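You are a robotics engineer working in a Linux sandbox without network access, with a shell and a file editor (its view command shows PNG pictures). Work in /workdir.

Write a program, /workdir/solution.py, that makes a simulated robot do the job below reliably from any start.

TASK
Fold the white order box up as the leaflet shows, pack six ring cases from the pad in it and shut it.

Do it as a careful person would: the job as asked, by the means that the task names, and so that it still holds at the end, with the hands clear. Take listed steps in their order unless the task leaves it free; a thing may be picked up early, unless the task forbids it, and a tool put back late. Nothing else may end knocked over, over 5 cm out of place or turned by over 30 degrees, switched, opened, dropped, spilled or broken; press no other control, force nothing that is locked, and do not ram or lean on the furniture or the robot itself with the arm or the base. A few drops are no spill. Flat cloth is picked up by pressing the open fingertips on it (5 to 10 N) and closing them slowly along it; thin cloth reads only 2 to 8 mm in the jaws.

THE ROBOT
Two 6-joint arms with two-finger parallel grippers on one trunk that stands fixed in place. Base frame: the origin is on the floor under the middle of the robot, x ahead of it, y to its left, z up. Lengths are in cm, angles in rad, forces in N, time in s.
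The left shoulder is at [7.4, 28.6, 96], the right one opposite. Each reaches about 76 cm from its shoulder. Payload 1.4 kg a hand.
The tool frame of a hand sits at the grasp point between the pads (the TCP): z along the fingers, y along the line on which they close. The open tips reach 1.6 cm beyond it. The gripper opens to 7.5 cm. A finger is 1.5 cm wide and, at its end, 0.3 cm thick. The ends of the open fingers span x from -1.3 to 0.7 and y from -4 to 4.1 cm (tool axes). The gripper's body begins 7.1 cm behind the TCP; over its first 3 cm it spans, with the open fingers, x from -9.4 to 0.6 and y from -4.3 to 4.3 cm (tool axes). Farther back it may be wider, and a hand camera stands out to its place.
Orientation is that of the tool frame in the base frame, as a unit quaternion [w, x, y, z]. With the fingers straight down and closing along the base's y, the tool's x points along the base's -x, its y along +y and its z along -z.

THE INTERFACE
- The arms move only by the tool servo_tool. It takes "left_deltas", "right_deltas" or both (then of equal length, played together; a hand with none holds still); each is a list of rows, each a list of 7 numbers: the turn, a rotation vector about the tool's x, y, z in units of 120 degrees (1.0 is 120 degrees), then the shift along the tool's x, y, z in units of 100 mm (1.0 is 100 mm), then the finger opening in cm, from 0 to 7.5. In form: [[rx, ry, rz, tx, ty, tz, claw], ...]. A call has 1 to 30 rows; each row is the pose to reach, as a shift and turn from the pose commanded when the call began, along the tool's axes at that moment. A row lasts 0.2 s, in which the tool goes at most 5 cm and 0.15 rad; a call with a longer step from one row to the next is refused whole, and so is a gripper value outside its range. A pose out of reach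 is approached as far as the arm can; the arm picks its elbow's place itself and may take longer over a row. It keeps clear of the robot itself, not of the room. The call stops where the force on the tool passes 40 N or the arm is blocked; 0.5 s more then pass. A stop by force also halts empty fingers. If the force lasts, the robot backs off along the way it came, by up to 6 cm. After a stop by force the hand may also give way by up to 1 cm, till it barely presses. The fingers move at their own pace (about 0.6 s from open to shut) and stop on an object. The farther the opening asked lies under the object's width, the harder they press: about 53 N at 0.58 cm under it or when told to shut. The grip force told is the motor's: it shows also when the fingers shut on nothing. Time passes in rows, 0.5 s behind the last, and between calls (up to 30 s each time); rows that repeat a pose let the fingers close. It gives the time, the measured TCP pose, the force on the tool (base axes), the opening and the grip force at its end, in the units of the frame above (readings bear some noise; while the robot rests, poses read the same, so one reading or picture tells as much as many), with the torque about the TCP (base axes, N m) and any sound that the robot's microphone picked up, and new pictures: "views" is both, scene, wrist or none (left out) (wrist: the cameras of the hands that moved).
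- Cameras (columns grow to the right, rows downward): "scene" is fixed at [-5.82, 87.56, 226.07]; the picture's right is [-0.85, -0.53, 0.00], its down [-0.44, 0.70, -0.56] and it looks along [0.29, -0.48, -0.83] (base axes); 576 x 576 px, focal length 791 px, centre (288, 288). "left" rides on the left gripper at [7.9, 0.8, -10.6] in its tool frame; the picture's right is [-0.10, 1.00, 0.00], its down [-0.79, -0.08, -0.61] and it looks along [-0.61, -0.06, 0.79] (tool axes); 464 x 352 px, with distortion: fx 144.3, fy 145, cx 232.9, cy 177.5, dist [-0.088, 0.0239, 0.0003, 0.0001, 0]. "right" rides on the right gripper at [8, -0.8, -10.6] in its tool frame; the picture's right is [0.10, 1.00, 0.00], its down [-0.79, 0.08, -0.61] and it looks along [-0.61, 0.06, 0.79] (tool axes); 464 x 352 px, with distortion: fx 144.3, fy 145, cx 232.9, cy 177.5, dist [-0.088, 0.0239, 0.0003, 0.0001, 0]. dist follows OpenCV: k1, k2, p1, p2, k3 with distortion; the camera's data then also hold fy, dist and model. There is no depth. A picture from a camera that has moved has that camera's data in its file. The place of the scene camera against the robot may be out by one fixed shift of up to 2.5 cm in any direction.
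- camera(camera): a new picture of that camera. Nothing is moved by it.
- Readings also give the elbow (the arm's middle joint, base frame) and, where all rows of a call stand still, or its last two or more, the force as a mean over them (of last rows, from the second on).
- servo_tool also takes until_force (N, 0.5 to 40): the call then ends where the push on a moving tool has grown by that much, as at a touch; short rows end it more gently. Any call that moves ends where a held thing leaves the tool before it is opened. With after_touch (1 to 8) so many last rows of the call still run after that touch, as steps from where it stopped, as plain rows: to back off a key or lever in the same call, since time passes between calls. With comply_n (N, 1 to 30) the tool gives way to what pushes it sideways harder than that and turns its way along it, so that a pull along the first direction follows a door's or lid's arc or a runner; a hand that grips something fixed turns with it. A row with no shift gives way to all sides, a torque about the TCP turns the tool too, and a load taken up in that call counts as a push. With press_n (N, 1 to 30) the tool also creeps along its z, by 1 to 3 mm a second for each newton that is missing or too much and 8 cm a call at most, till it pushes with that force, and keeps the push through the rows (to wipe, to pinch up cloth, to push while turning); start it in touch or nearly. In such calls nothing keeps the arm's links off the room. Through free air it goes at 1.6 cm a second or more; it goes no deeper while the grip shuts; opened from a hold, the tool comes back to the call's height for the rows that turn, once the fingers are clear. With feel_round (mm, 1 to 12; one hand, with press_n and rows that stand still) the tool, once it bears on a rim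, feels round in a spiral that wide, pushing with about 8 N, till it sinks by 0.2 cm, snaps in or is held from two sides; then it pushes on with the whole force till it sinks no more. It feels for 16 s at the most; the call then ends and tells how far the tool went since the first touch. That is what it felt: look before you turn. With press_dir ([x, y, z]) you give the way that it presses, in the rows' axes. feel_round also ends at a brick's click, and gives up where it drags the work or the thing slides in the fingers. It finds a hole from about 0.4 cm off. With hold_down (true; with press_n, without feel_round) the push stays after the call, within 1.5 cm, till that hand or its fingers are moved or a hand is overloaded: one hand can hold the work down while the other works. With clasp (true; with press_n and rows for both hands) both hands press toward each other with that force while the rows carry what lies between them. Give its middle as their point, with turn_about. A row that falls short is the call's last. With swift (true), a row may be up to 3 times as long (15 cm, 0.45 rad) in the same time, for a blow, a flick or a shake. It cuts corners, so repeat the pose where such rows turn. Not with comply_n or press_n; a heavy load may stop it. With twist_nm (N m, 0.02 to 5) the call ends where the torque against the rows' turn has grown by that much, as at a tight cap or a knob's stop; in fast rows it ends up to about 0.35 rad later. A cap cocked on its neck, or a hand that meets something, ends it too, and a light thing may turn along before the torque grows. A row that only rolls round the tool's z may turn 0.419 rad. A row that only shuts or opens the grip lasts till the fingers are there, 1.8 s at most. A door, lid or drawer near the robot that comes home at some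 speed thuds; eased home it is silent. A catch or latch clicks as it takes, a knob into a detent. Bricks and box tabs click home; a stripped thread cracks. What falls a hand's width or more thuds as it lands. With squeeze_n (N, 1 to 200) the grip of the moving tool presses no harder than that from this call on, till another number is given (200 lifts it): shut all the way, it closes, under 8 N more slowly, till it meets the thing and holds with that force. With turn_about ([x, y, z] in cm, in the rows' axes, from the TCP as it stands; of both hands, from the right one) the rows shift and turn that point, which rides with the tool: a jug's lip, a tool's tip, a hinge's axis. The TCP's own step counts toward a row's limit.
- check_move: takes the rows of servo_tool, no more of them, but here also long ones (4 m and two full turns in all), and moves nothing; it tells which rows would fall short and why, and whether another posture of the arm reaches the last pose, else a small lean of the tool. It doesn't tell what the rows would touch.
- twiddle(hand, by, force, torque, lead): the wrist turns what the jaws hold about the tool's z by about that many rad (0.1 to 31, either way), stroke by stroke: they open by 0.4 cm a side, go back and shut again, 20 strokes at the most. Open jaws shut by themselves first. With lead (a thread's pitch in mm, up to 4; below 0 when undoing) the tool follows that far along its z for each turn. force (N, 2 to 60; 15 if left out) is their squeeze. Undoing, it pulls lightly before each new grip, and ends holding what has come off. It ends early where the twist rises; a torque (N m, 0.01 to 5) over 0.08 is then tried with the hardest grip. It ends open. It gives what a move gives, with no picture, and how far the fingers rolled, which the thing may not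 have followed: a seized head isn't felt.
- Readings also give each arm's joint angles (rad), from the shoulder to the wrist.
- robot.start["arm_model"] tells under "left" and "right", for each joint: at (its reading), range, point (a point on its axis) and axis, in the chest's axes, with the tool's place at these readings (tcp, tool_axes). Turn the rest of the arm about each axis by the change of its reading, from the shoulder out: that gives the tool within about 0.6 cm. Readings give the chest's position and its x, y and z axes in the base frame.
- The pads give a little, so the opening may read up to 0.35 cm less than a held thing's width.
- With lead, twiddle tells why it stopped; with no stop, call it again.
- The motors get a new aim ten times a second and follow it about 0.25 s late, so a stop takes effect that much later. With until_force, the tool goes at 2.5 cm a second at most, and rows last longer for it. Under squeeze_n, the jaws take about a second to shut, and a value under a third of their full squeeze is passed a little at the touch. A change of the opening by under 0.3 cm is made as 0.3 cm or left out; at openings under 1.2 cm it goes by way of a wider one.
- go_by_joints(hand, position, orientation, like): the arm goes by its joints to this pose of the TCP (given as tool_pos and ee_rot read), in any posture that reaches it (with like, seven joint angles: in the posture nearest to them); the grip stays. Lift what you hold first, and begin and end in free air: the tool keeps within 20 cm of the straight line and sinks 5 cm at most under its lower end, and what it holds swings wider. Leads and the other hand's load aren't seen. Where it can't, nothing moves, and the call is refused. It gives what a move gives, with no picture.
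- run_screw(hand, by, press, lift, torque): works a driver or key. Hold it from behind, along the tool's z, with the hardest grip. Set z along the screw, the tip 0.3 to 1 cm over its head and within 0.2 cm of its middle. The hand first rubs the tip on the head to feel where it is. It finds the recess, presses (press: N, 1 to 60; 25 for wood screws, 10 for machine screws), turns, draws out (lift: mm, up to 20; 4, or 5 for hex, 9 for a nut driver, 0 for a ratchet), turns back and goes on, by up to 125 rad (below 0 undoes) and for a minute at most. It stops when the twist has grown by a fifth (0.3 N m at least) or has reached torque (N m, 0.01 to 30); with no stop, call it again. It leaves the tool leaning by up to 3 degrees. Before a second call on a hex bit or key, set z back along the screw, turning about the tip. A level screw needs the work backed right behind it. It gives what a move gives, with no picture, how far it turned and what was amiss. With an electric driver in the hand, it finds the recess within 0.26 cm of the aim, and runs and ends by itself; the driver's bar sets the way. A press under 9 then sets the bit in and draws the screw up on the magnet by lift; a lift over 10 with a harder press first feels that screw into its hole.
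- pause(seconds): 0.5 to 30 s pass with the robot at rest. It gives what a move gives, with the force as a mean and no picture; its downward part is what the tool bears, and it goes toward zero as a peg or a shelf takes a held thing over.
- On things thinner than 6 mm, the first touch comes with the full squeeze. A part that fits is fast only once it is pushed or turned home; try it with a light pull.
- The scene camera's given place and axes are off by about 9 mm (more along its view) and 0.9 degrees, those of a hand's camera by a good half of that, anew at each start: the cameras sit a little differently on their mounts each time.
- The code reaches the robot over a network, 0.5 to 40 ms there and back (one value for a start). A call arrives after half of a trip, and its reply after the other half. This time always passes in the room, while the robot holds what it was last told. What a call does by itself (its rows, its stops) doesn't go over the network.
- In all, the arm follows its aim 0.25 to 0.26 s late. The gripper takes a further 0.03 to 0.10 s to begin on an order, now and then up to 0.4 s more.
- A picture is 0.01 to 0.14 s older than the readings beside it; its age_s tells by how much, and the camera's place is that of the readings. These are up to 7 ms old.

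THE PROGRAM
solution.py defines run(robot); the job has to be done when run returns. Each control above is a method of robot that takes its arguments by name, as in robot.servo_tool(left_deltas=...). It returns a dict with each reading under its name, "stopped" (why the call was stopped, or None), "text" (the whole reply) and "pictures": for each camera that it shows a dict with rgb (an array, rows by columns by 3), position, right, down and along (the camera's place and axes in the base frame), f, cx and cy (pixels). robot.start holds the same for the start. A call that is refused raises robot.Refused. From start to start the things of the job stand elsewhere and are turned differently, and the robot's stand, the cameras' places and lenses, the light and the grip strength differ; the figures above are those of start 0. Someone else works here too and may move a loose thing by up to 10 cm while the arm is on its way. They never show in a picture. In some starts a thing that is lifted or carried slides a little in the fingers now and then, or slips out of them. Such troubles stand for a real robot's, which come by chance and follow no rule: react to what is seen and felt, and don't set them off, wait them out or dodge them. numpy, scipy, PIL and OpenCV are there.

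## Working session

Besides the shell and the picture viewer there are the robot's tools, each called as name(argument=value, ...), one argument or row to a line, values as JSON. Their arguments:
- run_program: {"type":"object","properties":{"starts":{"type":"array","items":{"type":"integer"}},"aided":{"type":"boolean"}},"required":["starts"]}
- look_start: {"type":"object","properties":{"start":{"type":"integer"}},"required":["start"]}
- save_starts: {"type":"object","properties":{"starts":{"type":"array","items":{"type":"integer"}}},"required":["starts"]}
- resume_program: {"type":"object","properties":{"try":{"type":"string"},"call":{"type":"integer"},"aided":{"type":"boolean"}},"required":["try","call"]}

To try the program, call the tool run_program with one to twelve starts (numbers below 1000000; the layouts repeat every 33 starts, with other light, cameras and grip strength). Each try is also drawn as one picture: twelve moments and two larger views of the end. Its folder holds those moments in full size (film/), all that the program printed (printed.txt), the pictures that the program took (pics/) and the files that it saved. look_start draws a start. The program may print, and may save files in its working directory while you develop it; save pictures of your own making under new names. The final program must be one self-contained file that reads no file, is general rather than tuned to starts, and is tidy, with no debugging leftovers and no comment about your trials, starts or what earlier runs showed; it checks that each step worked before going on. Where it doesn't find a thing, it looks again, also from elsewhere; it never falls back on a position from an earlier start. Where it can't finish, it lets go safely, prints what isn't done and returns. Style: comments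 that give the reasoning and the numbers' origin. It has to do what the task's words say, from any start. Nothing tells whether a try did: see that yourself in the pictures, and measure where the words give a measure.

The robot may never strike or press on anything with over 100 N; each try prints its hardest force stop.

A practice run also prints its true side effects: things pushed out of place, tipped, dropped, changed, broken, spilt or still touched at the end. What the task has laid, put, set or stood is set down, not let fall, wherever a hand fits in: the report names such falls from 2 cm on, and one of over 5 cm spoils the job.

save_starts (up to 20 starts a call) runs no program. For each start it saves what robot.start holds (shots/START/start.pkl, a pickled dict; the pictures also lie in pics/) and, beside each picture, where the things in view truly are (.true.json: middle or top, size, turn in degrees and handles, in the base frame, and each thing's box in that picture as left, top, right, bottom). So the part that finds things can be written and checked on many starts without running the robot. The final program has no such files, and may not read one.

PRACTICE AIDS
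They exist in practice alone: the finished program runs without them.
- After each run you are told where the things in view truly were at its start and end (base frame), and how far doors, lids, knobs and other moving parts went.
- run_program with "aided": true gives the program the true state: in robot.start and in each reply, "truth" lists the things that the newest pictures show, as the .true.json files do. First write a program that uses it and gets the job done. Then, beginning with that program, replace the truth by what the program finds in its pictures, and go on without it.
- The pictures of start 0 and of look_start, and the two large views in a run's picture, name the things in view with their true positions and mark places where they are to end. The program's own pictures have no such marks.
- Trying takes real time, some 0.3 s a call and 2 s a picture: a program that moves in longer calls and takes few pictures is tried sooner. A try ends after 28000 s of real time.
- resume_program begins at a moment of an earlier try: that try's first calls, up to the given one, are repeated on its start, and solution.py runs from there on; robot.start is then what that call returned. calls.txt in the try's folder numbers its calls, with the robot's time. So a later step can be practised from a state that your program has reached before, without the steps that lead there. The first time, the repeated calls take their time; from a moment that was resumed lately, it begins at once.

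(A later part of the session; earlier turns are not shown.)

```bash
cd /workdir; cat src/a_core.py src/b_model.py
```

```text
"""Fold the white order box, pack six ring cases in it and shut it.

Lengths are in cm, forces in N and angles in degrees, except joint angles and rotation vectors (rad).
"""
import copy
import re
from contextlib import contextmanager
from functools import partial
from itertools import product, takewhile

import cv2
import numpy as np
from scipy.ndimage import maximum_filter1d
from scipy.optimize import least_squares
from scipy.spatial.transform import Rotation

TABLE = 75.0                                    # height of the table's top
UP = np.array([0.0, 0.0, 1.0])
TIP = np.array([-0.3, 0.0, 1.6])                # middle between the fingers' ends, in tool axes
OPEN = 7.5
DOWN = np.diag([-1.0, 1.0, -1.0])               # fingers down, the camera on the robot's side


class Trouble(Exception):
    """A step that did not work and cannot be made good."""


class OutOfReach(Trouble):
    """A step that the arms cannot do where the box is."""


def need(found, what):
    """Passes on what was found; where there is nothing, `what` is out of reach."""
    if not found:
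        raise OutOfReach(f'{what} is out of reach')
    return found


def sin(degrees):
    return np.sin(np.radians(degrees))


def cos(degrees):
    return np.cos(np.radians(degrees))


def unit(v):
    return np.asarray(v, float) / np.linalg.norm(v)


def turn(vector):
    return Rotation.from_rotvec(vector).as_matrix()


def turn_of(R):
    return Rotation.from_matrix(R).as_rotvec()


def yawed(degrees):
    return turn(np.radians(degrees) * UP)


def wrapped(degrees):
    return (degrees + 180) % 360 - 180


def tool_axes(along, closing):
    """Orientation with the fingers pointing `along` and closing as nearly along `closing` as they can."""
    z = unit(along)
    y = unit(closing - z * (z @ closing))
    return np.column_stack([np.cross(y, z), y, z])


# ---------------------------------------------------------------------------------------------- arms

class Arm:
    """Closed-form model of one arm (lengths from robot.start["arm_model"]) and its calibration.

    A waypoint is an array of the six joint angles, as the motors read them, and the finger opening.
    """
    LOW = np.array([-2.583, -1.536, 0.45, -1.536, 0.035, -2.059])     # the elbow is kept off full stretch
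    HIGH = np.array([3.019, 2.059, 3.054, 1.536, 3.107, 2.059])
    STIFFNESS = np.array([7500, 7500, 7500, 1000, 1000, 1000.0])      # N cm per rad, measured by pressing
    UPPER, FORE, BEND = 26.4, 25.23, 0.2402
    PARK = np.array([-0.3, 0.05, 1.7, 1.3, np.pi / 2, -0.3, OPEN])    # high up, and out of the other arm's way

    def __init__(self, name, start):
        self.name = name
        self.side = 1 if name == 'right' else -1
        self.root = np.array([6.0, -30.0 * self.side, 96.0])
        self.offsets = np.zeros(6)              # true joint angles less the readings
        self.shift = np.zeros(3)                # true place of the arm less the nominal one
        self.mount = np.zeros(6)                # turn and shift of the camera on its mount, in tool axes
        self.read(start)
        self.sent = np.r_[self.q, min(OPEN, self.width)]      # the waypoint that the robot aims at
        self.lost = False                       # whether a stop has left that aim in doubt

    def read(self, reply):
        self.q = np.delete(reply[self.name + '_joint angles'], 2)     # the third reading is a dummy
        self.width = reply[self.name + '_gripper_width']
        self.grip = reply[self.name + '_grasp_force']
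        self.force = np.array(reply[self.name + '_ft_force'])
        w, x, y, z = reply[self.name + '_ee_rot']
        self.reading = np.array(reply[self.name + '_tool_pos']), Rotation.from_quat([x, y, z, w]).as_matrix()

    def forward(self, q):
        """Nominal TCP position, tool axes and Jacobian at joint angles q."""
        azimuth = self.side * q[0]
        out = np.array([np.cos(azimuth), np.sin(azimuth), 0])
        across = np.cross(UP, out)

        def link(angle):
            return out * np.sin(angle) + UP * np.cos(angle)

        shoulder = self.root + 2 * out
        elbow = shoulder + self.UPPER * link(q[1])
        wrist = elbow + self.FORE * link(q[1] + q[2] - self.BEND)
        stem = link(q[1] + q[2] + q[3])
        centre = wrist + 7.4 * stem
        x0 = np.cross(across, stem)
        swing = self.side * (np.pi / 2 - q[4])
        z = stem * np.cos(swing) + across * np.sin(swing)
        x = x0 * np.cos(self.side * q[5]) + np.cross(z, x0) * np.sin(self.side * q[5])
        p = centre + 4.4 * x + 16.64 * z
        axes = np.array([self.side * UP, across, across, across, self.side * x0, self.side * z])
        points = np.array([self.root, shoulder, elbow, wrist, centre, centre])
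        return p, np.column_stack([x, np.cross(z, x), z]), np.c_[np.cross(axes, p - points), axes].T

    def inverse(self, p, R):
        """Nominal joint angles for a TCP pose; NaN where the pose is too far."""
        centre = p - 4.4 * R[:, 0] - 16.64 * R[:, 2] - self.root
        azimuth = np.arctan2(centre[1], centre[0])
        out = np.array([np.cos(azimuth), np.sin(azimuth), 0])
        across = np.cross(UP, out)
        z = R[:, 2]
        pitch = np.arctan2(z @ out, z[2]) % (2 * np.pi)
        stem = out * np.sin(pitch) + UP * np.cos(pitch)
        wrist = centre - 7.4 * stem
        r, h = wrist @ out - 2, wrist[2]
        c = (r * r + h * h - self.UPPER ** 2 - self.FORE ** 2) / (2 * self.UPPER * self.FORE)
        if abs(c) > 1:
            return np.full(6, np.nan)
        fold = np.arccos(c)
        raised = np.arctan2(r, h) - np.arctan2(self.FORE * np.sin(fold), self.UPPER + self.FORE * c)
        x0 = np.cross(across, stem)
        return np.array([self.side * azimuth, raised, fold + self.BEND, pitch - raised - fold - self.BEND,
                         np.pi / 2 - self.side * np.arcsin(np.clip(z @ across, -1, 1)),
                         self.side * np.arctan2(R[:, 0] @ np.cross(z, x0), R[:, 0] @ x0)])

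    def slack(self, waypoint):
        """How far (rad) a waypoint keeps off the joints' limits; below 0 it is out of reach."""
        q = waypoint[:6]
        return -1.0 if np.isnan(q).any() else min((q - self.LOW).min(), (self.HIGH - q).min())

    def facing(self, point, pitch=0.0):
        """Tool axes for an unbent wrist at this point, the fingers pitched outward from straight down."""
        return yawed(np.degrees(np.arctan2(*(point - self.root)[1::-1]))) @ turn([0, -np.radians(pitch), 0]) @ DOWN

    def tip(self, q=None):
        """True middle between the fingers' ends, and true tool axes."""
        p, R, _ = self.forward((self.q if q is None else q[:6]) + self.offsets)
        return p + self.shift + R @ TIP, R

    def aim(self, tip, R, opening, push=None, at=None):
        """Waypoint that truly puts the fingers' ends at `tip`, pushing with the force `push` at the point `at`.

        The joints are springs, so a force is made by commanding each joint past its place by torque / stiffness.
        """
        p = tip - R @ TIP
        q = self.inverse(p - self.shift, R)
        if push is not None and not np.isnan(q).any():
            lever = (tip if at is None else at) - p
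            q = q + self.forward(q)[2].T @ np.r_[push, np.cross(lever, push)] / self.STIFFNESS
        return np.r_[q - self.offsets, opening]


class Rig:
    """The robot: plays waypoints on one arm or both and keeps the readings."""

    def __init__(self, robot):
        self.robot = robot
        self.left, self.right = self.arms = [Arm(name, robot.start) for name in ('left', 'right')]
        self.reply = robot.start
        self.clicks = 0                         # how many the microphone has heard
        self.edge = None                        # x of the table's near edge

    def take(self, reply):
        self.reply = reply
        self.clicks += 'click' in reply['text']
        for arm in self.arms:
            arm.read(reply)
        return reply

    @staticmethod
    def rows_between(arm, a, b):
        """Rows needed from waypoint a to b: a row may go 5 cm and 0.15 rad."""
        steps = np.linspace(a[:6], b[:6], 5)
        poses = [arm.forward(q)[:2] for q in steps]
        pace = max(max(np.linalg.norm(p1 - p0) / 4.6, np.linalg.norm(turn_of(R0.T @ R1)) / 0.14)
                   for (p0, R0), (p1, R1) in zip(poses, poses[1:]))
        return max(1, int(np.ceil(4 * pace)))

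    @staticmethod
    def rows(arm, way):
        """Waypoints as the robot takes them: turns and shifts from its present aim, in the tool's axes."""
        p0, R0, _ = arm.forward(arm.sent)
        poses = [arm.forward(w) for w in way]
        return {arm.name + '_deltas': [[*(turn_of(R0.T @ R) / np.radians(120)).tolist(), *(R0.T @ (p - p0) / 10).tolist(),
                                        float(np.clip(w[6], 0, OPEN))] for w, (p, R, _) in zip(way, poses)]}

    def clear(self, arm, way):
        """Whether an arm can take these waypoints without meeting its limits, the trunk or the other arm."""
        if min(map(arm.slack, way)) < 0.02:
            return False
        some = list(np.linspace(arm.sent, way[0], 4)[1:-1]) + [way[i] for i in np.linspace(0, len(way) - 1, 12).astype(int)]
        return 'fall short' not in self.robot.check_move(**self.rows(arm, some))['text']

    def steps(self, arm, way):
        return [w for a, b in zip([arm.sent, *way], way) for w in np.linspace(a, b, self.rows_between(arm, a, b) + 1)[1:]]

    def move(self, arm, *way):
        """Take an arm through waypoints. True if it got to the end."""
        need(min(map(arm.slack, way)) > -0.03, f'a pose of the {arm.name} hand')
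        steps, slides = self.steps(arm, way), 0
        while steps:
            part, steps = steps[:30], steps[30:]
            reply = self.take(self.robot.servo_tool(**self.rows(arm, part)))
            arm.sent = part[-1]
            if reply['stopped'] or 'out of reach' in reply['text']:
                log('   STOP', why(self))
                self.after_stop(arm)
                slides += 1
                if 'left the tool' not in str(reply['stopped']) or slides > 4:
                    return False
                # Card that slides between the fingers ends a call as if it were lost. Here it is meant to slide.
                row = int(re.search(r'stopped in row (\d+)', reply['text'])[1])
                steps = self.steps(arm, part[row - 1:] + steps)
        return True

    def after_stop(self, arm):
        """After a stop both arms aim at about where they are. The other one may have been pressing, and does so again."""
        other = self.left if arm is self.right else self.right
        aim = other.sent
        for each in self.arms:
            each.sent, each.lost = np.r_[each.q, each.sent[6]], True
        if abs(aim - other.sent).max() > 0.05:
            self.take(self.robot.servo_tool(**self.rows(other, self.steps(other, [aim]))))
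            other.sent = aim

    def fly(self, arm, *way):
        """A move that ends in free air. Rows are relative, so an aim that is in doubt is set anew there."""
        self.move(arm, *way)
        if arm.lost or abs(arm.q - way[-1][:6]).max() > 0.05:
            p, R, _ = arm.forward(way[-1])
            x, y, z, w = Rotation.from_matrix(R).as_quat()
            try:
                self.take(self.robot.go_by_joints(hand=arm.name, position=p.tolist(), orientation=[w, x, y, z],
                                                  like=np.insert(way[-1][:6], 2, 0).tolist()))
            except self.robot.Refused as refusal:
                log('   REFUSED', str(refusal)[:200])
                raise OutOfReach(f'a pose of the {arm.name} hand is out of reach') from refusal
            log('   resync', arm.name, (arm.q - way[-1][:6]).round(3), self.reply['t'])
            arm.sent, arm.lost = np.r_[way[-1][:6], arm.sent[6]], False

    def travel(self, arm, goal):
        """Go from one place in free air to another, raised where the way by the joints would sag."""
        lowest, way = min(arm.tip(arm.sent)[0][2], arm.tip(goal)[0][2]), []
        for w in np.linspace(arm.sent, goal, 2 + self.rows_between(arm, arm.sent, goal) // 4)[1:-1]:
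            tip, R = arm.tip(w)
            raised = arm.aim(tip + max(0, lowest - tip[2]) * UP, R, w[6])
            way += [raised if arm.slack(raised) > 0 else w]
        self.fly(arm, *way, goal)

    def rise(self, arm):
        """Go straight up, to above the raised lid if the arm can."""
        tip, R = arm.tip(arm.sent)
        way = [arm.aim(tip + z * UP, R, arm.sent[6]) for z in np.arange(3, TABLE + 25 - tip[2], 3)]
        way = list(takewhile(lambda w: arm.slack(w) > 0, way))
        if way:
            self.move(arm, *way)

    def park(self, *arms):
        for arm in arms:
            if abs(arm.PARK - arm.sent).max() > 0.01:
                self.rise(arm)
                self.travel(arm, arm.PARK)

    def first_clear(self, arm, ways):
        """The first of some lists of waypoints that the arm can take, or None."""
        return next((way for way in ways if self.clear(arm, way)), None)

    def view(self, arm=None):
        """A new picture from an arm's camera, or else from the scene camera."""
        name = arm.name if arm else 'scene'
        return View(self.robot.camera(camera=name)['pictures'][name], arm)


class Rehearsal(Rig):
    """Stands in for the rig, so that a step's own checks tell whether it could be done. Nothing moves.

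    The margin, 0 to 1, narrows the joints' ranges and the table, for a place that the box will only get near.
    """

    def __init__(self, rig, margin):
        self.rig, self.edge = rig, rig.edge + margin
        self.left, self.right = self.arms = [copy.copy(arm) for arm in rig.arms]
        for arm in self.arms:
            arm.LOW, arm.HIGH = Arm.LOW + 0.04 * margin, Arm.HIGH - 0.04 * margin

    def clear(self, arm, way):
        return min(map(arm.slack, way)) > 0.02 and self.rig.clear(getattr(self.rig, arm.name), way)

    def move(self, arm, *way):
        arm.sent, arm.q, arm.width = way[-1], way[-1][:6], way[-1][6]
        return True

    fly = travel = move


# ----------------------------------------------------------------------------------------------- box
# Box axes: origin on the table under the middle of the floor panel, Y toward the lid, z up. The left side is at -X.
# The blank's outline and creases were measured in rectified pictures of it.

CARD = 0.3
SIDE_X, EAR_Y, FRONT_Y, TOP_Y, INNER_Y, INNER_END = 10.15, 7.82, -8.16, -13.05, -13.75, -18.55
BACK_Y, LID_Y, FLAP_Y, FLAP_END, WING_X = 8.16, 12.96, 28.35, 32.35, 9.76
SIDE_WIDTH, WING_WIDTH = 4.93, 4.14


def mirrored(points):
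    return [(-x, y) for x, y in points][::-1]


def box_panels():
    """name: (parent, a point of its crease, the crease's axis, outline), all as the blank lies flat."""
    def both(points):
        return points + mirrored(points)

    table = {
        'floor': (None, (0, 0), (1, 0), both([(SIDE_X, FRONT_Y), (SIDE_X, BACK_Y)])),
        'front wall': ('floor', (0, FRONT_Y), (-1, 0), both([(10.3, TOP_Y), (10.3, FRONT_Y)])),
        'wall top': ('front wall', (0, TOP_Y), (-1, 0), both([(9.9, INNER_Y), (9.9, TOP_Y)])),
        'inner wall': ('wall top', (0, INNER_Y), (-1, 0), both(
            [(3.85, INNER_END), (3.95, -18.85), (7.2, -18.85), (7.3, INNER_END), (9.6, INNER_END), (9.9, INNER_Y)])),
        'back wall': ('floor', (0, BACK_Y), (1, 0), both([(10.2, BACK_Y), (10.2, LID_Y)])),
        'lid': ('back wall', (0, LID_Y), (1, 0), both([(WING_X, LID_Y), (WING_X, FLAP_Y)])),
        'lid flap': ('lid', (0, FLAP_Y), (1, 0), both([(9.22, FLAP_Y), (8.1, FLAP_END)])),
    }
    edge = SIDE_X + SIDE_WIDTH
    for hand, s in (('left', -1), ('right', 1)):
        mine = list if s > 0 else mirrored
        side = hand + ' side'
        table[side] = ('floor', (s * SIDE_X, 0), (0, -s),
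                       mine([(SIDE_X, -EAR_Y), (edge, -EAR_Y), (edge, EAR_Y), (SIDE_X, EAR_Y)]))
        table[hand + ' front ear'] = (side, (0, -EAR_Y), (-1, 0), mine(
            [(10.55, -14.0), (13.95, -14.0), (14.9, -12.0), (14.9, -EAR_Y), (10.55, -EAR_Y)]))
        table[hand + ' back ear'] = (side, (0, EAR_Y), (1, 0), mine(
            [(10.55, EAR_Y), (14.9, EAR_Y), (14.9, 11.4), (13.95, 13.35), (10.55, 13.35)]))
        table[hand + ' lid wing'] = ('lid', (s * WING_X, 0), (0, -s), mine(
            [(WING_X, 13.6), (11.2, 14.2), (12.2, 15.3), (13.9, 18.2), (13.9, 26.0), (WING_X, 27.6)]))
    return {name: (parent, np.array([*point, CARD / 2]), np.array([*axis, 0.0]), np.array(outline, float))
            for name, (parent, point, axis, outline) in table.items()}


PANELS = box_panels()
SIDES, FRONT_EARS, BACK_EARS, WINGS = ([f'left {part}', f'right {part}']
                                       for part in ('side', 'front ear', 'back ear', 'lid wing'))

LOCKED = dict.fromkeys(SIDES + FRONT_EARS + ['front wall', 'wall top', 'inner wall'], 90)


class Box:
    """Where the box is and how far each crease is folded."""

    def __init__(self, x, y, yaw, angles=None):
        self.x, self.y, self.yaw = x, y, yaw
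        self.angles = dict.fromkeys(PANELS, 0.0) | (angles or {})

    @property
    def axes(self):
        return yawed(self.yaw)

    def at(self, X, Y, z=0.0):
        """A point given in box axes, in the base frame."""
        return self.axes @ [X, Y, z] + [self.x, self.y, TABLE]

    def local(self, point):
        return (point - np.array([self.x, self.y, TABLE])) @ self.axes

    def folded(self, angles):
        """The same box with some creases at other angles."""
        return Box(self.x, self.y, self.yaw, self.angles | angles)

    def moved(self, x, y, yaw):
        """The same box in another place."""
        return Box(x, y, yaw, self.angles)

    def panel_poses(self):
        """For each panel, the turn and shift that take its flat coordinates to the base frame."""
        poses = {'floor': (self.axes, self.at(0, 0))}
        for name, (parent, point, axis, _) in PANELS.items():
            if parent:
                R, (Rp, tp) = turn(axis * np.radians(self.angles[name])), poses[parent]
                poses[name] = Rp @ R, Rp @ (point - R @ point) + tp
        return poses


def within(outline, xy):
    """Which of the points xy lie inside a polygon."""
    x, y = np.asarray(xy)[:, :1], np.asarray(xy)[:, 1:2]
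    a, b = outline, np.roll(outline, -1, 0)
    crossing = (b[:, 0] - a[:, 0]) * (y - a[:, 1]) / (b[:, 1] - a[:, 1] + 1e-12) + a[:, 0]
    return (((a[:, 1] > y) != (b[:, 1] > y)) & (x < crossing)).sum(1) % 2 == 1
```

```bash
cd /workdir; cat src/c_vis.py src/c_wtrack.py src/c_xsurvey.py
```

```text
# -------------------------------------------------------------------------------------------- seeing

class View:
    """A picture with its camera; a hand camera's pose follows the arm's calibration."""

    def __init__(self, picture, arm=None):
        self.data, self.arm = picture, arm
        self.rgb = np.asarray(picture['rgb'])
        u, _, v = np.linalg.svd(np.column_stack([picture['right'], picture['down'], picture['along']]))
        self.R, self.p, self.nudge = u @ v, np.array(picture['position'], float), np.zeros(6)
        if arm:
            p, R = arm.reading
            self.q = arm.q
            self.on_tool = R.T @ self.R, R.T @ (self.p - p)
            self.settle()

    def settle(self):
        self.R, self.p = self.placed(self.arm.offsets, self.arm.shift, self.arm.mount)

    def placed(self, offsets, shift, mount):
        p, R, _ = self.arm.forward(self.q + offsets)
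        return R @ turn(mount[:3]) @ self.on_tool[0], p + shift + R @ (self.on_tool[1] + mount[3:])

    def pixels(self, local):
        """Pixel coordinates of points given in the camera's axes."""
        depth = np.maximum(local[..., 2], 1e-3)
        x, y = local[..., 0] / depth, local[..., 1] / depth
        if 'dist' in self.data:
            k1, k2, p1, p2, _ = self.data['dist']
            r2 = np.minimum(x * x + y * y, 9)
            s = 1 + k1 * r2 + k2 * r2 * r2
            x, y = x * s + 2 * p1 * x * y + p2 * (r2 + 2 * x * x), y * s + p1 * (r2 + 2 * y * y) + 2 * p2 * x * y
        d = self.data                           # the given centre counts from a pixel's corner
        return np.stack([d['f'] * x + d['cx'], d.get('fy', d['f']) * y + d['cy']], -1) - 0.5

    def project(self, points):
        return self.pixels((points - self.p) @ self.R)


def sample(image, uv):
    uv = uv.astype(np.float32)
    return cv2.remap(image, uv[..., 0], uv[..., 1], cv2.INTER_LINEAR, borderMode=cv2.BORDER_REPLICATE)


def flat_outline(step=0.5):
    """Points on the flat blank's rim, with their outward normals."""
    points, normals = [], []
    for *_, outline in PANELS.values():
        for a, b in zip(outline, np.roll(outline, -1, 0)):
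            n = int(np.linalg.norm(b - a) / step)
            if n:
                normal = unit([b[1] - a[1], a[0] - b[0]])
                p = a + (b - a) * ((np.arange(n) + 0.5) / n)[:, None]
                free = ~np.any([within(other, p + gap * normal)
                                for *_, other in PANELS.values() for gap in (0.1, 0.6, 1.2)], 0)
                points += [[*xy, CARD] for xy in p[free]]
                normals += [[*normal, 0]] * free.sum()
    return np.array(points), np.array(normals)


RIM, RIM_NORMALS = flat_outline()


def fit_flat(view, box, spans=(16, 12, 8, 6, 4, 3, 2, 2)):
    """The camera's pose in box axes, from the flat blank's rim; None if the rim doesn't fit."""
    Rc, pc = box.axes.T @ view.R, box.local(view.p)
    grey = cv2.GaussianBlur(view.rgb.astype(np.float32)[:, :, [0, 2]].mean(2), (0, 0), 0.7)
    white = np.percentile(grey, 90)
    for span in spans:
        def seen(points, x=np.zeros(6)):
            return view.pixels((points - pc - x[3:]) @ Rc @ turn(x[:3]))

        uv = seen(RIM)
        along = seen(RIM + 0.05 * np.cross(RIM_NORMALS, UP)) - uv
        normal = np.c_[along[:, 1], -along[:, 0]] / (np.linalg.norm(along, axis=1)[:, None] + 1e-9)
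        normal *= np.sign(((seen(RIM + 0.05 * RIM_NORMALS) - uv) * normal).sum(1))[:, None]
        s = np.arange(-span - 1.5, span + 1.6, 0.25)
        profile = sample(grey, uv[:, None] + normal[:, None] * s[None, :, None])
        drop = profile[:, :-4] - profile[:, 4:]
        k, i = np.argmax(drop[:, 4:-4], 1) + 4, np.arange(len(uv))
        a, b, c = drop[i, k - 1], drop[i, k], drop[i, k + 1]
        found = uv + normal * (s[2:-2][k] + 0.25 * np.clip(0.5 * (a - c) / (a - 2 * b + c - 1e-6), -1, 1))[:, None]
        good = ((((RIM - pc) @ Rc)[:, 2] > 2) & (uv > 3).all(1) & (uv < np.array(grey.shape[::-1]) - 4).all(1)
                & (b > 0.04 * white) & (profile.min(1) > 0.3 * white))
        if good.sum() < 40:
            return None

        def misfit(x):
            return ((seen(RIM[good], x) - found[good]) * normal[good]).sum(1)

        x = np.zeros(6)
        for round_ in range(5):
            r = misfit(x)
            J = np.column_stack([(misfit(x + e * 1e-4) - r) / 1e-4 for e in np.eye(6)])
            weight = 1 / (1 + (r / max(0.4, span / 4 / (1 + round_))) ** 2)
            x -= np.linalg.solve(J.T @ (J * weight[:, None]) + np.diag([100] * 3 + [0.1] * 3), J.T @ (weight * r))
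        error = np.median(abs(misfit(x)))
        Rc, pc = Rc @ turn(x[:3]), pc + x[3:]
    return (Rc, pc) if error < 0.25 and good.sum() > 90 else None


def calibrate(rig, box, sightings, touches):
    """Fit both arms' errors and the blank's place. Gives each sighting's misfit and the worst other one, where 1 is usual.

    sightings: (view, camera pose in box axes); touches: (arm, joint angles with the fingers' ends on the blank).
    """
    home = np.array([0, 0.3, 1.6, 1.24, np.pi / 2, 0])        # fingers down in front of the shoulder
    spread = np.r_[np.radians([0.5, 0.4, 1, 4, 2, 3]), [np.inf] * 3, np.radians([0.4] * 3), [0.5] * 3]

    def misfit(x):
        guess, r = Box(*x[30:]), []
        for view, (Rc, pc) in sightings:
            own = x[:15] if view.arm is rig.left else x[15:30]
            R, p = view.placed(own[:6], own[6:9], own[9:])
            r += [turn_of(R @ (guess.axes @ Rc).T) / np.radians(0.25), (p - guess.at(*pc)) / 0.1]
        for arm, q in touches:
            own = x[:15] if arm is rig.left else x[15:30]
            p, R, _ = arm.forward(q + own[:6])
            lowest = (p + own[6:9] + R @ TIP)[2] - 0.7 * abs(R[2, 0])      # the fingers' ends are 1.4 cm wide
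            r += [[(lowest - TABLE - CARD) / (0.03 + 0.2 * abs(R[2, 0]))]]
        for arm, own in zip(rig.arms, (x[:15], x[15:30])):
            # The readings are within some millimetres at the fingers, however far the hand is turned.
            r += [own / spread, (arm.forward(home + own[:6])[0] + own[6:9] - arm.forward(home)[0]) / 0.4]
        return np.concatenate(r)

    x = np.concatenate([np.r_[arm.offsets, arm.shift, arm.mount] for arm in rig.arms] + [[box.x, box.y, box.yaw]])
    fit = least_squares(misfit, x, loss='soft_l1', f_scale=1.5, x_scale='jac', max_nfev=40)
    for arm, own in zip(rig.arms, (fit.x[:15], fit.x[15:30])):
        arm.offsets, arm.shift, arm.mount = own[:6], own[6:9], own[9:]
    box.x, box.y, box.yaw = fit.x[30:]
    misfits = abs(fit.fun)
    return misfits[:6 * len(sightings)].reshape(-1, 6).max(1), misfits[6 * len(sightings):].max()


# ------------------------------------------------------------------------------- following the box

def panel_edges(step=0.7):
    """For each panel, points along its rim and its crease as the blank lies flat: place, outward normal, is it cut."""
    edges = {}
    for name, (parent, point, axis, outline) in PANELS.items():
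        rows = []
        for a, b in zip(outline, np.roll(outline, -1, 0)):
            count, normal = max(1, round(np.linalg.norm(b - a) / step)), unit([b[1] - a[1], a[0] - b[0]])
            for p in a + (b - a) * ((np.arange(count) + 0.5) / count)[:, None]:
                joined = [other for other in PANELS if other != name and within(PANELS[other][3], [p + 0.1 * normal])[0]]
                if joined in ([], [parent]):
                    rows.append([*p, CARD / 2, *normal, 0, not joined])
        if name == 'floor':                     # the two slots look like cut edges from above
            rows += [[s * X, -7.67, CARD / 2, 0, 1, 0, 2] for s in (1, -1) for X in np.arange(4.2, 7.2, step)]
        edges[name] = np.array(rows, float)
    return edges


EDGES = panel_edges()
CHANCE = 0.3                                    # a pixel that looks less like an edge than this speaks against one
BR0, BR1, WID, BW, SLIP = 0.02, 0.05, 1.0, 2, 0.04
NUDGES = np.array(list(product((-1.5, 0, 1.5), repeat=2)))[:, None]
BINS = 8                                        # directions in which a picture's edges are told apart


def with_children(names):
    names = set(names)
    for name, (parent, *_) in PANELS.items():
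        if parent in names:
            names.add(name)
    return [name for name in PANELS if name in names]


class Clues:
    """How much each pixel of a picture looks like an edge of the card.

    There is a layer for each direction of a plain edge, and a last one for the brown of a cut face.
    """

    def __init__(self, view):
        def peaks(strength, floor, full):
            strongest = cv2.dilate(strength.max(0), np.ones((5, 5)))
            return (strength / (strongest + 0.002)) ** 2 * np.clip((strongest - floor) / (full - floor), 0, 1)

        self.view = view
        rgb = view.rgb.astype(np.float32)
        grey = rgb.mean(2)
        white = np.percentile(grey, 90)
        smooth = cv2.GaussianBlur(np.log(rgb + 0.1 * white), (0, 0), 0.9)
        x, y = (cv2.Sobel(smooth, -1, *order, scale=1 / 8) for order in ((1, 0), (0, 1)))
        xx, xy, yy = (cv2.Sobel(smooth, -1, *order, scale=1 / 4) for order in ((2, 0), (1, 1), (0, 2)))
        energy = []
        for c, s in zip(cos(np.arange(BINS) * 180 / BINS), sin(np.arange(BINS) * 180 / BINS)):
            # An edge is a step, or the dark line of a gap, or both.
            step, line = x * c + y * s, np.maximum(0, xx * c * c + 2 * xy * c * s + yy * s * s)
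            energy += [np.sqrt((step ** 2 + 1.4 * line ** 2).mean(2))]
        brown = cv2.morphologyEx(smooth @ np.float32([1, -0.4, -0.6]), cv2.MORPH_TOPHAT, np.ones((9, 9)))
        # The hands, which are black, say nothing either way.
        dark = cv2.morphologyEx((grey < 0.33 * white).astype(np.uint8), cv2.MORPH_OPEN, np.ones((7, 7)))
        self.clear = 1 - cv2.dilate(dark, np.ones((7, 7))).astype(np.float32)
        self.clear[:3] = self.clear[-3:] = self.clear[:, :3] = self.clear[:, -3:] = 0
        likeness = np.concatenate([peaks(np.array(energy), 0.012, 0.037), peaks(brown[None], BR0, BR1)])
        self.layers = ((likeness - CHANCE) * self.clear).astype(np.float32)
        self.widened = np.array([cv2.blur(cv2.dilate(layer, np.ones((5, 5))), (3, 3)) for layer in self.layers])

    def expected(self, box, names):
        """The points of these panels' edges that should show: place, normal in the picture, layer, weight and panel."""
        view, poses, parts = self.view, box.panel_poses(), []
        for name in names:
            (R, t), rows = poses[name], EDGES[name]
            parent = PANELS[name][0]
            # A crease shows only where it is an outline, with one of its two panels turned away.
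            if not parent or (view.p - t) @ R[:, 2] * ((view.p - poses[parent][1]) @ poses[parent][0][:, 2]) > 0:
                rows = rows[rows[:, 6] > 0]
            parts.append(np.c_[rows[:, :3] @ R.T + t, rows[:, 3:6] @ R.T, np.tile(R[:, 2], (len(rows), 1)), rows[:, 6],
                               np.full(len(rows), list(PANELS).index(name))])
        points, out, face, cut, panel = np.split(np.concatenate(parts), [3, 6, 9, 10], 1)
        sight = view.p - points
        sight /= np.linalg.norm(sight, axis=1)[:, None]
        # Where the cut face is turned away, the edge is the rim of the face toward the camera.
        hidden = np.clip(1 - 4 * (sight * out).sum(1), 0, 1)
        points = points + CARD / 2 * face * (np.sign((sight * face).sum(1)) * hidden)[:, None]
        shows = sight @ view.R[:, 2] < -0.35
        for name, (R, t) in poses.items():
            if R[2, 2] < 0.995 or (R @ PANELS[name][1] + t)[2] > TABLE + 1:           # what lies flat hides nothing
                local, eye = (points - t) @ R - CARD / 2 * UP, (view.p - t) @ R - CARD / 2 * UP
                share = local[:, 2] / (local[:, 2] - eye[2] + 1e-9)
                behind = (share > 0) & (share < 1) & (abs(local[:, 2]) > 0.2)
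                shows[behind] &= ~within(PANELS[name][3], (local + share[:, None] * (eye - local))[behind])
        along, across = view.project(points + [0.1 * np.cross(face, out), CARD * face]) - view.project(points)
        length = np.linalg.norm(along, axis=1) + 1e-9
        normal = along[:, ::-1] * [-1, 1] / length[:, None]
        brown = (abs((across * normal).sum(1)) > WID) & (hidden == 0) & (cut[:, 0] == 1)
        layer = np.where(brown, BINS, np.round(np.arctan2(normal[:, 1], normal[:, 0]) / np.pi * BINS) % BINS)
        weight = np.clip(length * 2, 0.2, 1) * np.where(brown, BW, np.where(cut[:, 0], 1, 0.5))
        return points[shows], normal[shows], layer[shows], weight[shows], panel[shows, 0].astype(int)

    def at(self, uv, layer, rough=False):
        """The evidence at these pixels."""
        _, height, width = self.layers.shape
        uv = np.clip(uv, 0, [width - 1, height - 1])
        uv[..., 1] += height * layer
        layers = self.widened if rough else self.layers
        return sample(layers.reshape(-1, width), uv.reshape(-1, *uv.shape[-2:])).reshape(uv.shape[:-1])

    def score(self, box, names):
        """The evidence for these panels' edges, which may all be a little off as the camera's pose errs."""
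        points, _, layer, weight, _ = self.expected(box, names)
        return (self.at(self.view.project(points) + NUDGES, layer) @ weight - SLIP * np.hypot(*NUDGES.T)[0] * weight.sum()).max() if len(points) else 0.0


def slide_to_fit(box, clues, names, reach, swing, step):
    """Try the box at shifts of up to `reach` and turns of up to `swing`, and put it where its edges fit best."""
    shifts = np.array([(x, y, 0) for x, y in product(np.arange(-reach, reach + 1e-6, step), repeat=2)])
    turns = np.linspace(-swing, swing, 2 * int(np.ceil(swing / step / 4)) + 1)
    scores = np.zeros((len(turns), len(shifts)))
    for clue in clues:
        points, _, layer, weight, _ = clue.expected(box, names)
        for row, angle in zip(scores, turns if len(points) else []):
            turned = (points - box.at(0, 0)) @ yawed(angle).T + box.at(0, 0)
            row += clue.at(clue.view.project(turned + shifts[:, None]), layer, step > 0.5) @ weight
    i, j = np.unravel_index(np.argmax(scores), scores.shape)
    box.x, box.y, box.yaw = box.x + shifts[j, 0], box.y + shifts[j, 1], box.yaw + turns[i]


def refine(box, clues, loose, span):
    """One least-squares step toward the edges within `span` pixels. The cameras may give a little, as their poses err."""
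    names, count = list(PANELS), 3 + len(loose)
    poses, size = box.panel_poses(), count + 6 * len(clues)
    spread = np.r_[2, 2, 0.1, [0.15] * len(loose), [*[np.radians(0.35)] * 3, *[0.15] * 3] * len(clues)]
    A, b = np.diag(spread ** -2.0), np.zeros(size)
    for i, clue in enumerate(clues):
        view, own = clue.view, slice(count + 6 * i, count + 6 * i + 6)
        points, normal, layer, weight, panel = clue.expected(box, names)
        if not len(points):
            continue
        uv, s = view.project(points), np.arange(-span, span + 0.1, 0.25)
        profile = clue.at(uv + s[:, None, None] * normal, layer) - 0.15 * (s[:, None] / span) ** 2
        peak = np.maximum(0, profile - profile.max(0) + 0.15)
        found = s @ peak / peak.sum(0)
        weight = weight * (profile.max(0) > 0.1) * (abs(found) < span - 0.3) / (1 + (found / (0.35 * span)) ** 2) / 1.5 ** 2
        motions = np.zeros((size, len(points), 3))
        motions[:2], motions[2] = np.eye(3)[:2, None], np.cross(UP, points - box.at(0, 0))
        for motion, name in zip(motions[3:], loose):
            (R, t), (_, point, axis, _) = poses[name], PANELS[name]
            moved = np.isin(panel, [names.index(n) for n in with_children([name])])
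            motion[moved] = np.cross(R @ axis, points[moved] - R @ point - t)
        motions[own] = [*-np.cross(np.eye(3)[:, None], points - view.p), *-np.eye(3)[:, None].repeat(len(points), 1)]
        J = ((view.project(points + 1e-3 * motions) - uv) * normal).sum(2) / 1e-3
        A += J * weight @ J.T
        b += J @ (weight * found)
        b[own] -= view.nudge / spread[own] ** 2
    step = np.linalg.solve(A, b)
    box.x, box.y, box.yaw = box.x + step[0], box.y + step[1], box.yaw + np.degrees(step[2])
    for name, change in zip(loose, np.degrees(step[3:])):
        box.angles[name] += change
    for clue, own in zip(clues, step[count:].reshape(-1, 6)):
        clue.view.R, clue.view.p = turn(own[:3]) @ clue.view.R, clue.view.p + own[3:]
        clue.view.nudge += own


def agreement(box, clues, names=PANELS):
    """The share of the expected edges that the pictures show, and how many points that rests on."""
    total = count = 0
    for clue in clues:
        points, _, layer, weight, _ = clue.expected(box, names)
        if len(points):
            uv = clue.view.project(points)
            total += clue.at(uv, layer) @ weight
            count += sample(clue.clear, uv[None])[0] @ weight
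    return total / max(count, 1) + CHANCE, count


def fold_to_fit(box, clues, name, loose):
    """The score and the box for the best angles of one crease and of the loose creases beyond it."""
    beyond = [n for n in with_children([name])[1:] if n in loose]
    own = [n for n in with_children([name]) if n not in with_children(beyond)]
    least = -24 if 'ear' in name else -1
    angles = np.arange((box.angles[name] - least) % 3 + least, 98 if name in SIDES + ['front wall', 'back wall'] else 110, 3)
    scores = np.array([sum(clue.score(box.folded({name: angle}), own) for clue in clues) for angle in angles])
    scores -= np.interp(abs(angles - box.angles[name]), [0, 20, 120], [0, 2, 4])      # what doesn't show stays as it was
    peaks = np.flatnonzero(scores == maximum_filter1d(scores, 5))
    fits = []
    for i in peaks[np.argsort(-scores[peaks])][:3 if beyond else 1]:
        total, guess = scores[i], box.folded({name: angles[i]})
        for child in beyond:
            score, guess = fold_to_fit(guess, clues, child, loose)
            total += score
        fits += [(total, guess)]
    return max(fits, key=lambda fit: fit[0])


def follow(box, clues, loose, reach, swing):
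    """The box as pictures show it: near where it was, with the `loose` creases at any angle."""
    box = box.folded({})
    slide_to_fit(box, clues, PANELS, reach, swing, 0.7)
    slide_to_fit(box, clues, [name for name in PANELS if name not in with_children(loose)], 1.2, 3, 0.3)
    for name in loose:
        if not any(name in with_children([other])[1:] for other in loose):
            box = fold_to_fit(box, clues, name, loose)[1]
    for span in (3, 3, 2.5, 2, 2):
        refine(box, clues, loose, span)
    return box


# -------------------------------------------------------------------------------------------- survey

CAMERA, CAMERA_AXIS = np.array([7.9, 0, -10.6]), np.array([-0.61, 0, 0.79])       # in tool axes


def overview(rig, arm, point, pitch=0):
    """A view from over a point, or from as near to it as the arm gets. The camera sees what is under the fingers."""
    back = unit((arm.tip(arm.PARK)[0] - point) * [1, 1, 0])
    options = sorted(product(range(0, 30, 3), range(0, 50, 8)), key=lambda option: 3 * option[0] + option[1])
    ways = ([arm.aim(point + pull * back, arm.facing(point + pull * back, pitch + more), OPEN)] for pull, more in options)
    rig.travel(arm, *need(rig.first_clear(arm, ways), 'a place to look from'))
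    return rig.view(arm)


def locate_blank(rig):
    """The blank's rough place: from the scene camera, or else from a hand's camera at several places."""
    def views():
        yield rig.view()
        for arm in rig.arms:
            yield from (overview(rig, arm, np.array([40, y * arm.side, TABLE + 19])) for y in (-35, -15, 5))
            rig.park(arm)

    for view in views():
        box, share = find_blank(view)
        if share > (0.7 if view.arm else 0.6):
            return box
    raise Trouble('the flat box is not to be seen')


def survey_poses(arm, box, count):
    """Waypoints that show the blank from as different wrist postures as the arm allows."""
    options, middle = [], box.at(0, 3)
    middle += [max(0, 41 - middle[0]), min(0, arm.root[1] + 45 - middle[1]), 0]      # toward where the arm is free
    for y, distance, heading, pitch, slant in product((-13, -3, 7), (26, 31, 36), (-80, -40, 0, 40, 80),
                                                      (-15, 0, 20), (-20, 0, 20)):
        target = middle + [-3, y, 0]
        R = arm.facing(target, pitch) @ turn(np.radians([slant, 0, 0])) @ yawed(heading)
        tip = target - R @ (distance * CAMERA_AXIS + CAMERA - TIP)
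        x, y, z = tip - middle                  # low over the blank, or on the robot's side of it
        if 8 < z < 20 and tip[0] > 29 and x < 8 and y < 17 and arm.slack(arm.aim(tip, R, OPEN)) > 0.1:
            options.append(arm.aim(tip, R, OPEN))
    options = np.array(need(options, 'the flat box'))
    chosen = [np.argmin(abs(options[:, 4:6] - [np.pi / 2, 0]).sum(1))]
    while len(chosen) < count:
        apart = np.linalg.norm((options[:, None, :6] - options[chosen, :6]) * [1, 1, 1, 1.5, 1.5, 0.6], axis=2)
        chosen.append(np.argmax(apart.min(1)))
    return sorted(options[chosen], key=lambda w: w[5])


def touch_blank(rig, arm, box):
    """Press the shut fingers on the blank, which shows their true height. Gives the joint angles there."""
    def way(spot, pitch):
        R = arm.facing(spot, pitch)
        return ([arm.aim(spot + z * UP, R, 0) for z in (8, 3, 1.5, 0.8, 0.3)] +
                [arm.aim(spot, R, 0, -f * UP) for f in (0, 4, 8, 10, 10)])

    spots = [box.at(X, Y, CARD) for X, Y in product((-7, 0, 7), (-16.5, -11, -4, 4, 17, 25))]
    spots = sorted((p for p in spots if p[0] > rig.edge + 4), key=lambda p: abs(np.linalg.norm(p - arm.root) - 42))
    down = rig.first_clear(arm, (way(spot, pitch) for pitch in (0, 15, 30) for spot in spots[:4]))
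    if not down:
        return []
    rig.travel(arm, down[0])
    touches = [(arm, arm.q)] if rig.move(arm, *down[1:]) else []
    rig.fly(arm, *down[3::-1])
    return touches


def survey(rig):
    """Find the flat blank and the table's edge, and calibrate both arms on the blank, whose shape is known.

    The hands stand some degrees off their readings, and the card is to be pinched to a millimetre.
    """
    for _ in range(3):
        rig.park(*rig.arms)
        box, sightings, touches, views = locate_blank(rig), [], [], []
        for arm in rig.arms:
            rig.park(*rig.arms)
            views += [rig.view(arm)]
            for w in survey_poses(arm, box, 8):
                if rig.clear(arm, [w]):
                    rig.travel(arm, w)
                    views += [rig.view(arm)]
            for _ in range(2):                  # pictures that show little of the blank fit once the arm is known
                for view in views:
                    if view not in dict(sightings):
                        found = fit_flat(view, find_blank(view, box)[0]) or fit_flat(view, box)
                        sightings += [(view, found)] if found else []
                misfits, _ = calibrate(rig, box, sightings, touches)
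                sightings = [sighting for sighting, misfit in zip(sightings, misfits) if misfit < 8]
                for view in views:
                    view.settle()
            rig.edge = table_edge(views)
            touches += touch_blank(rig, arm, box)
        misfits, strain = calibrate(rig, box, sightings, touches)
        counts = [sum(view.arm is arm for view, _ in sightings) for arm in rig.arms]
        log('survey', counts, len(touches), misfits.round(), strain, 'edge', rig.edge)
        keep('survey', views, box)
        # Pictures that don't agree, or errors larger than arms have, mean that the blank was moved in between.
        if min(counts) >= 5 and strain < 4.5:
            return box
    raise Trouble('the arms could not be calibrated on the flat box')
```

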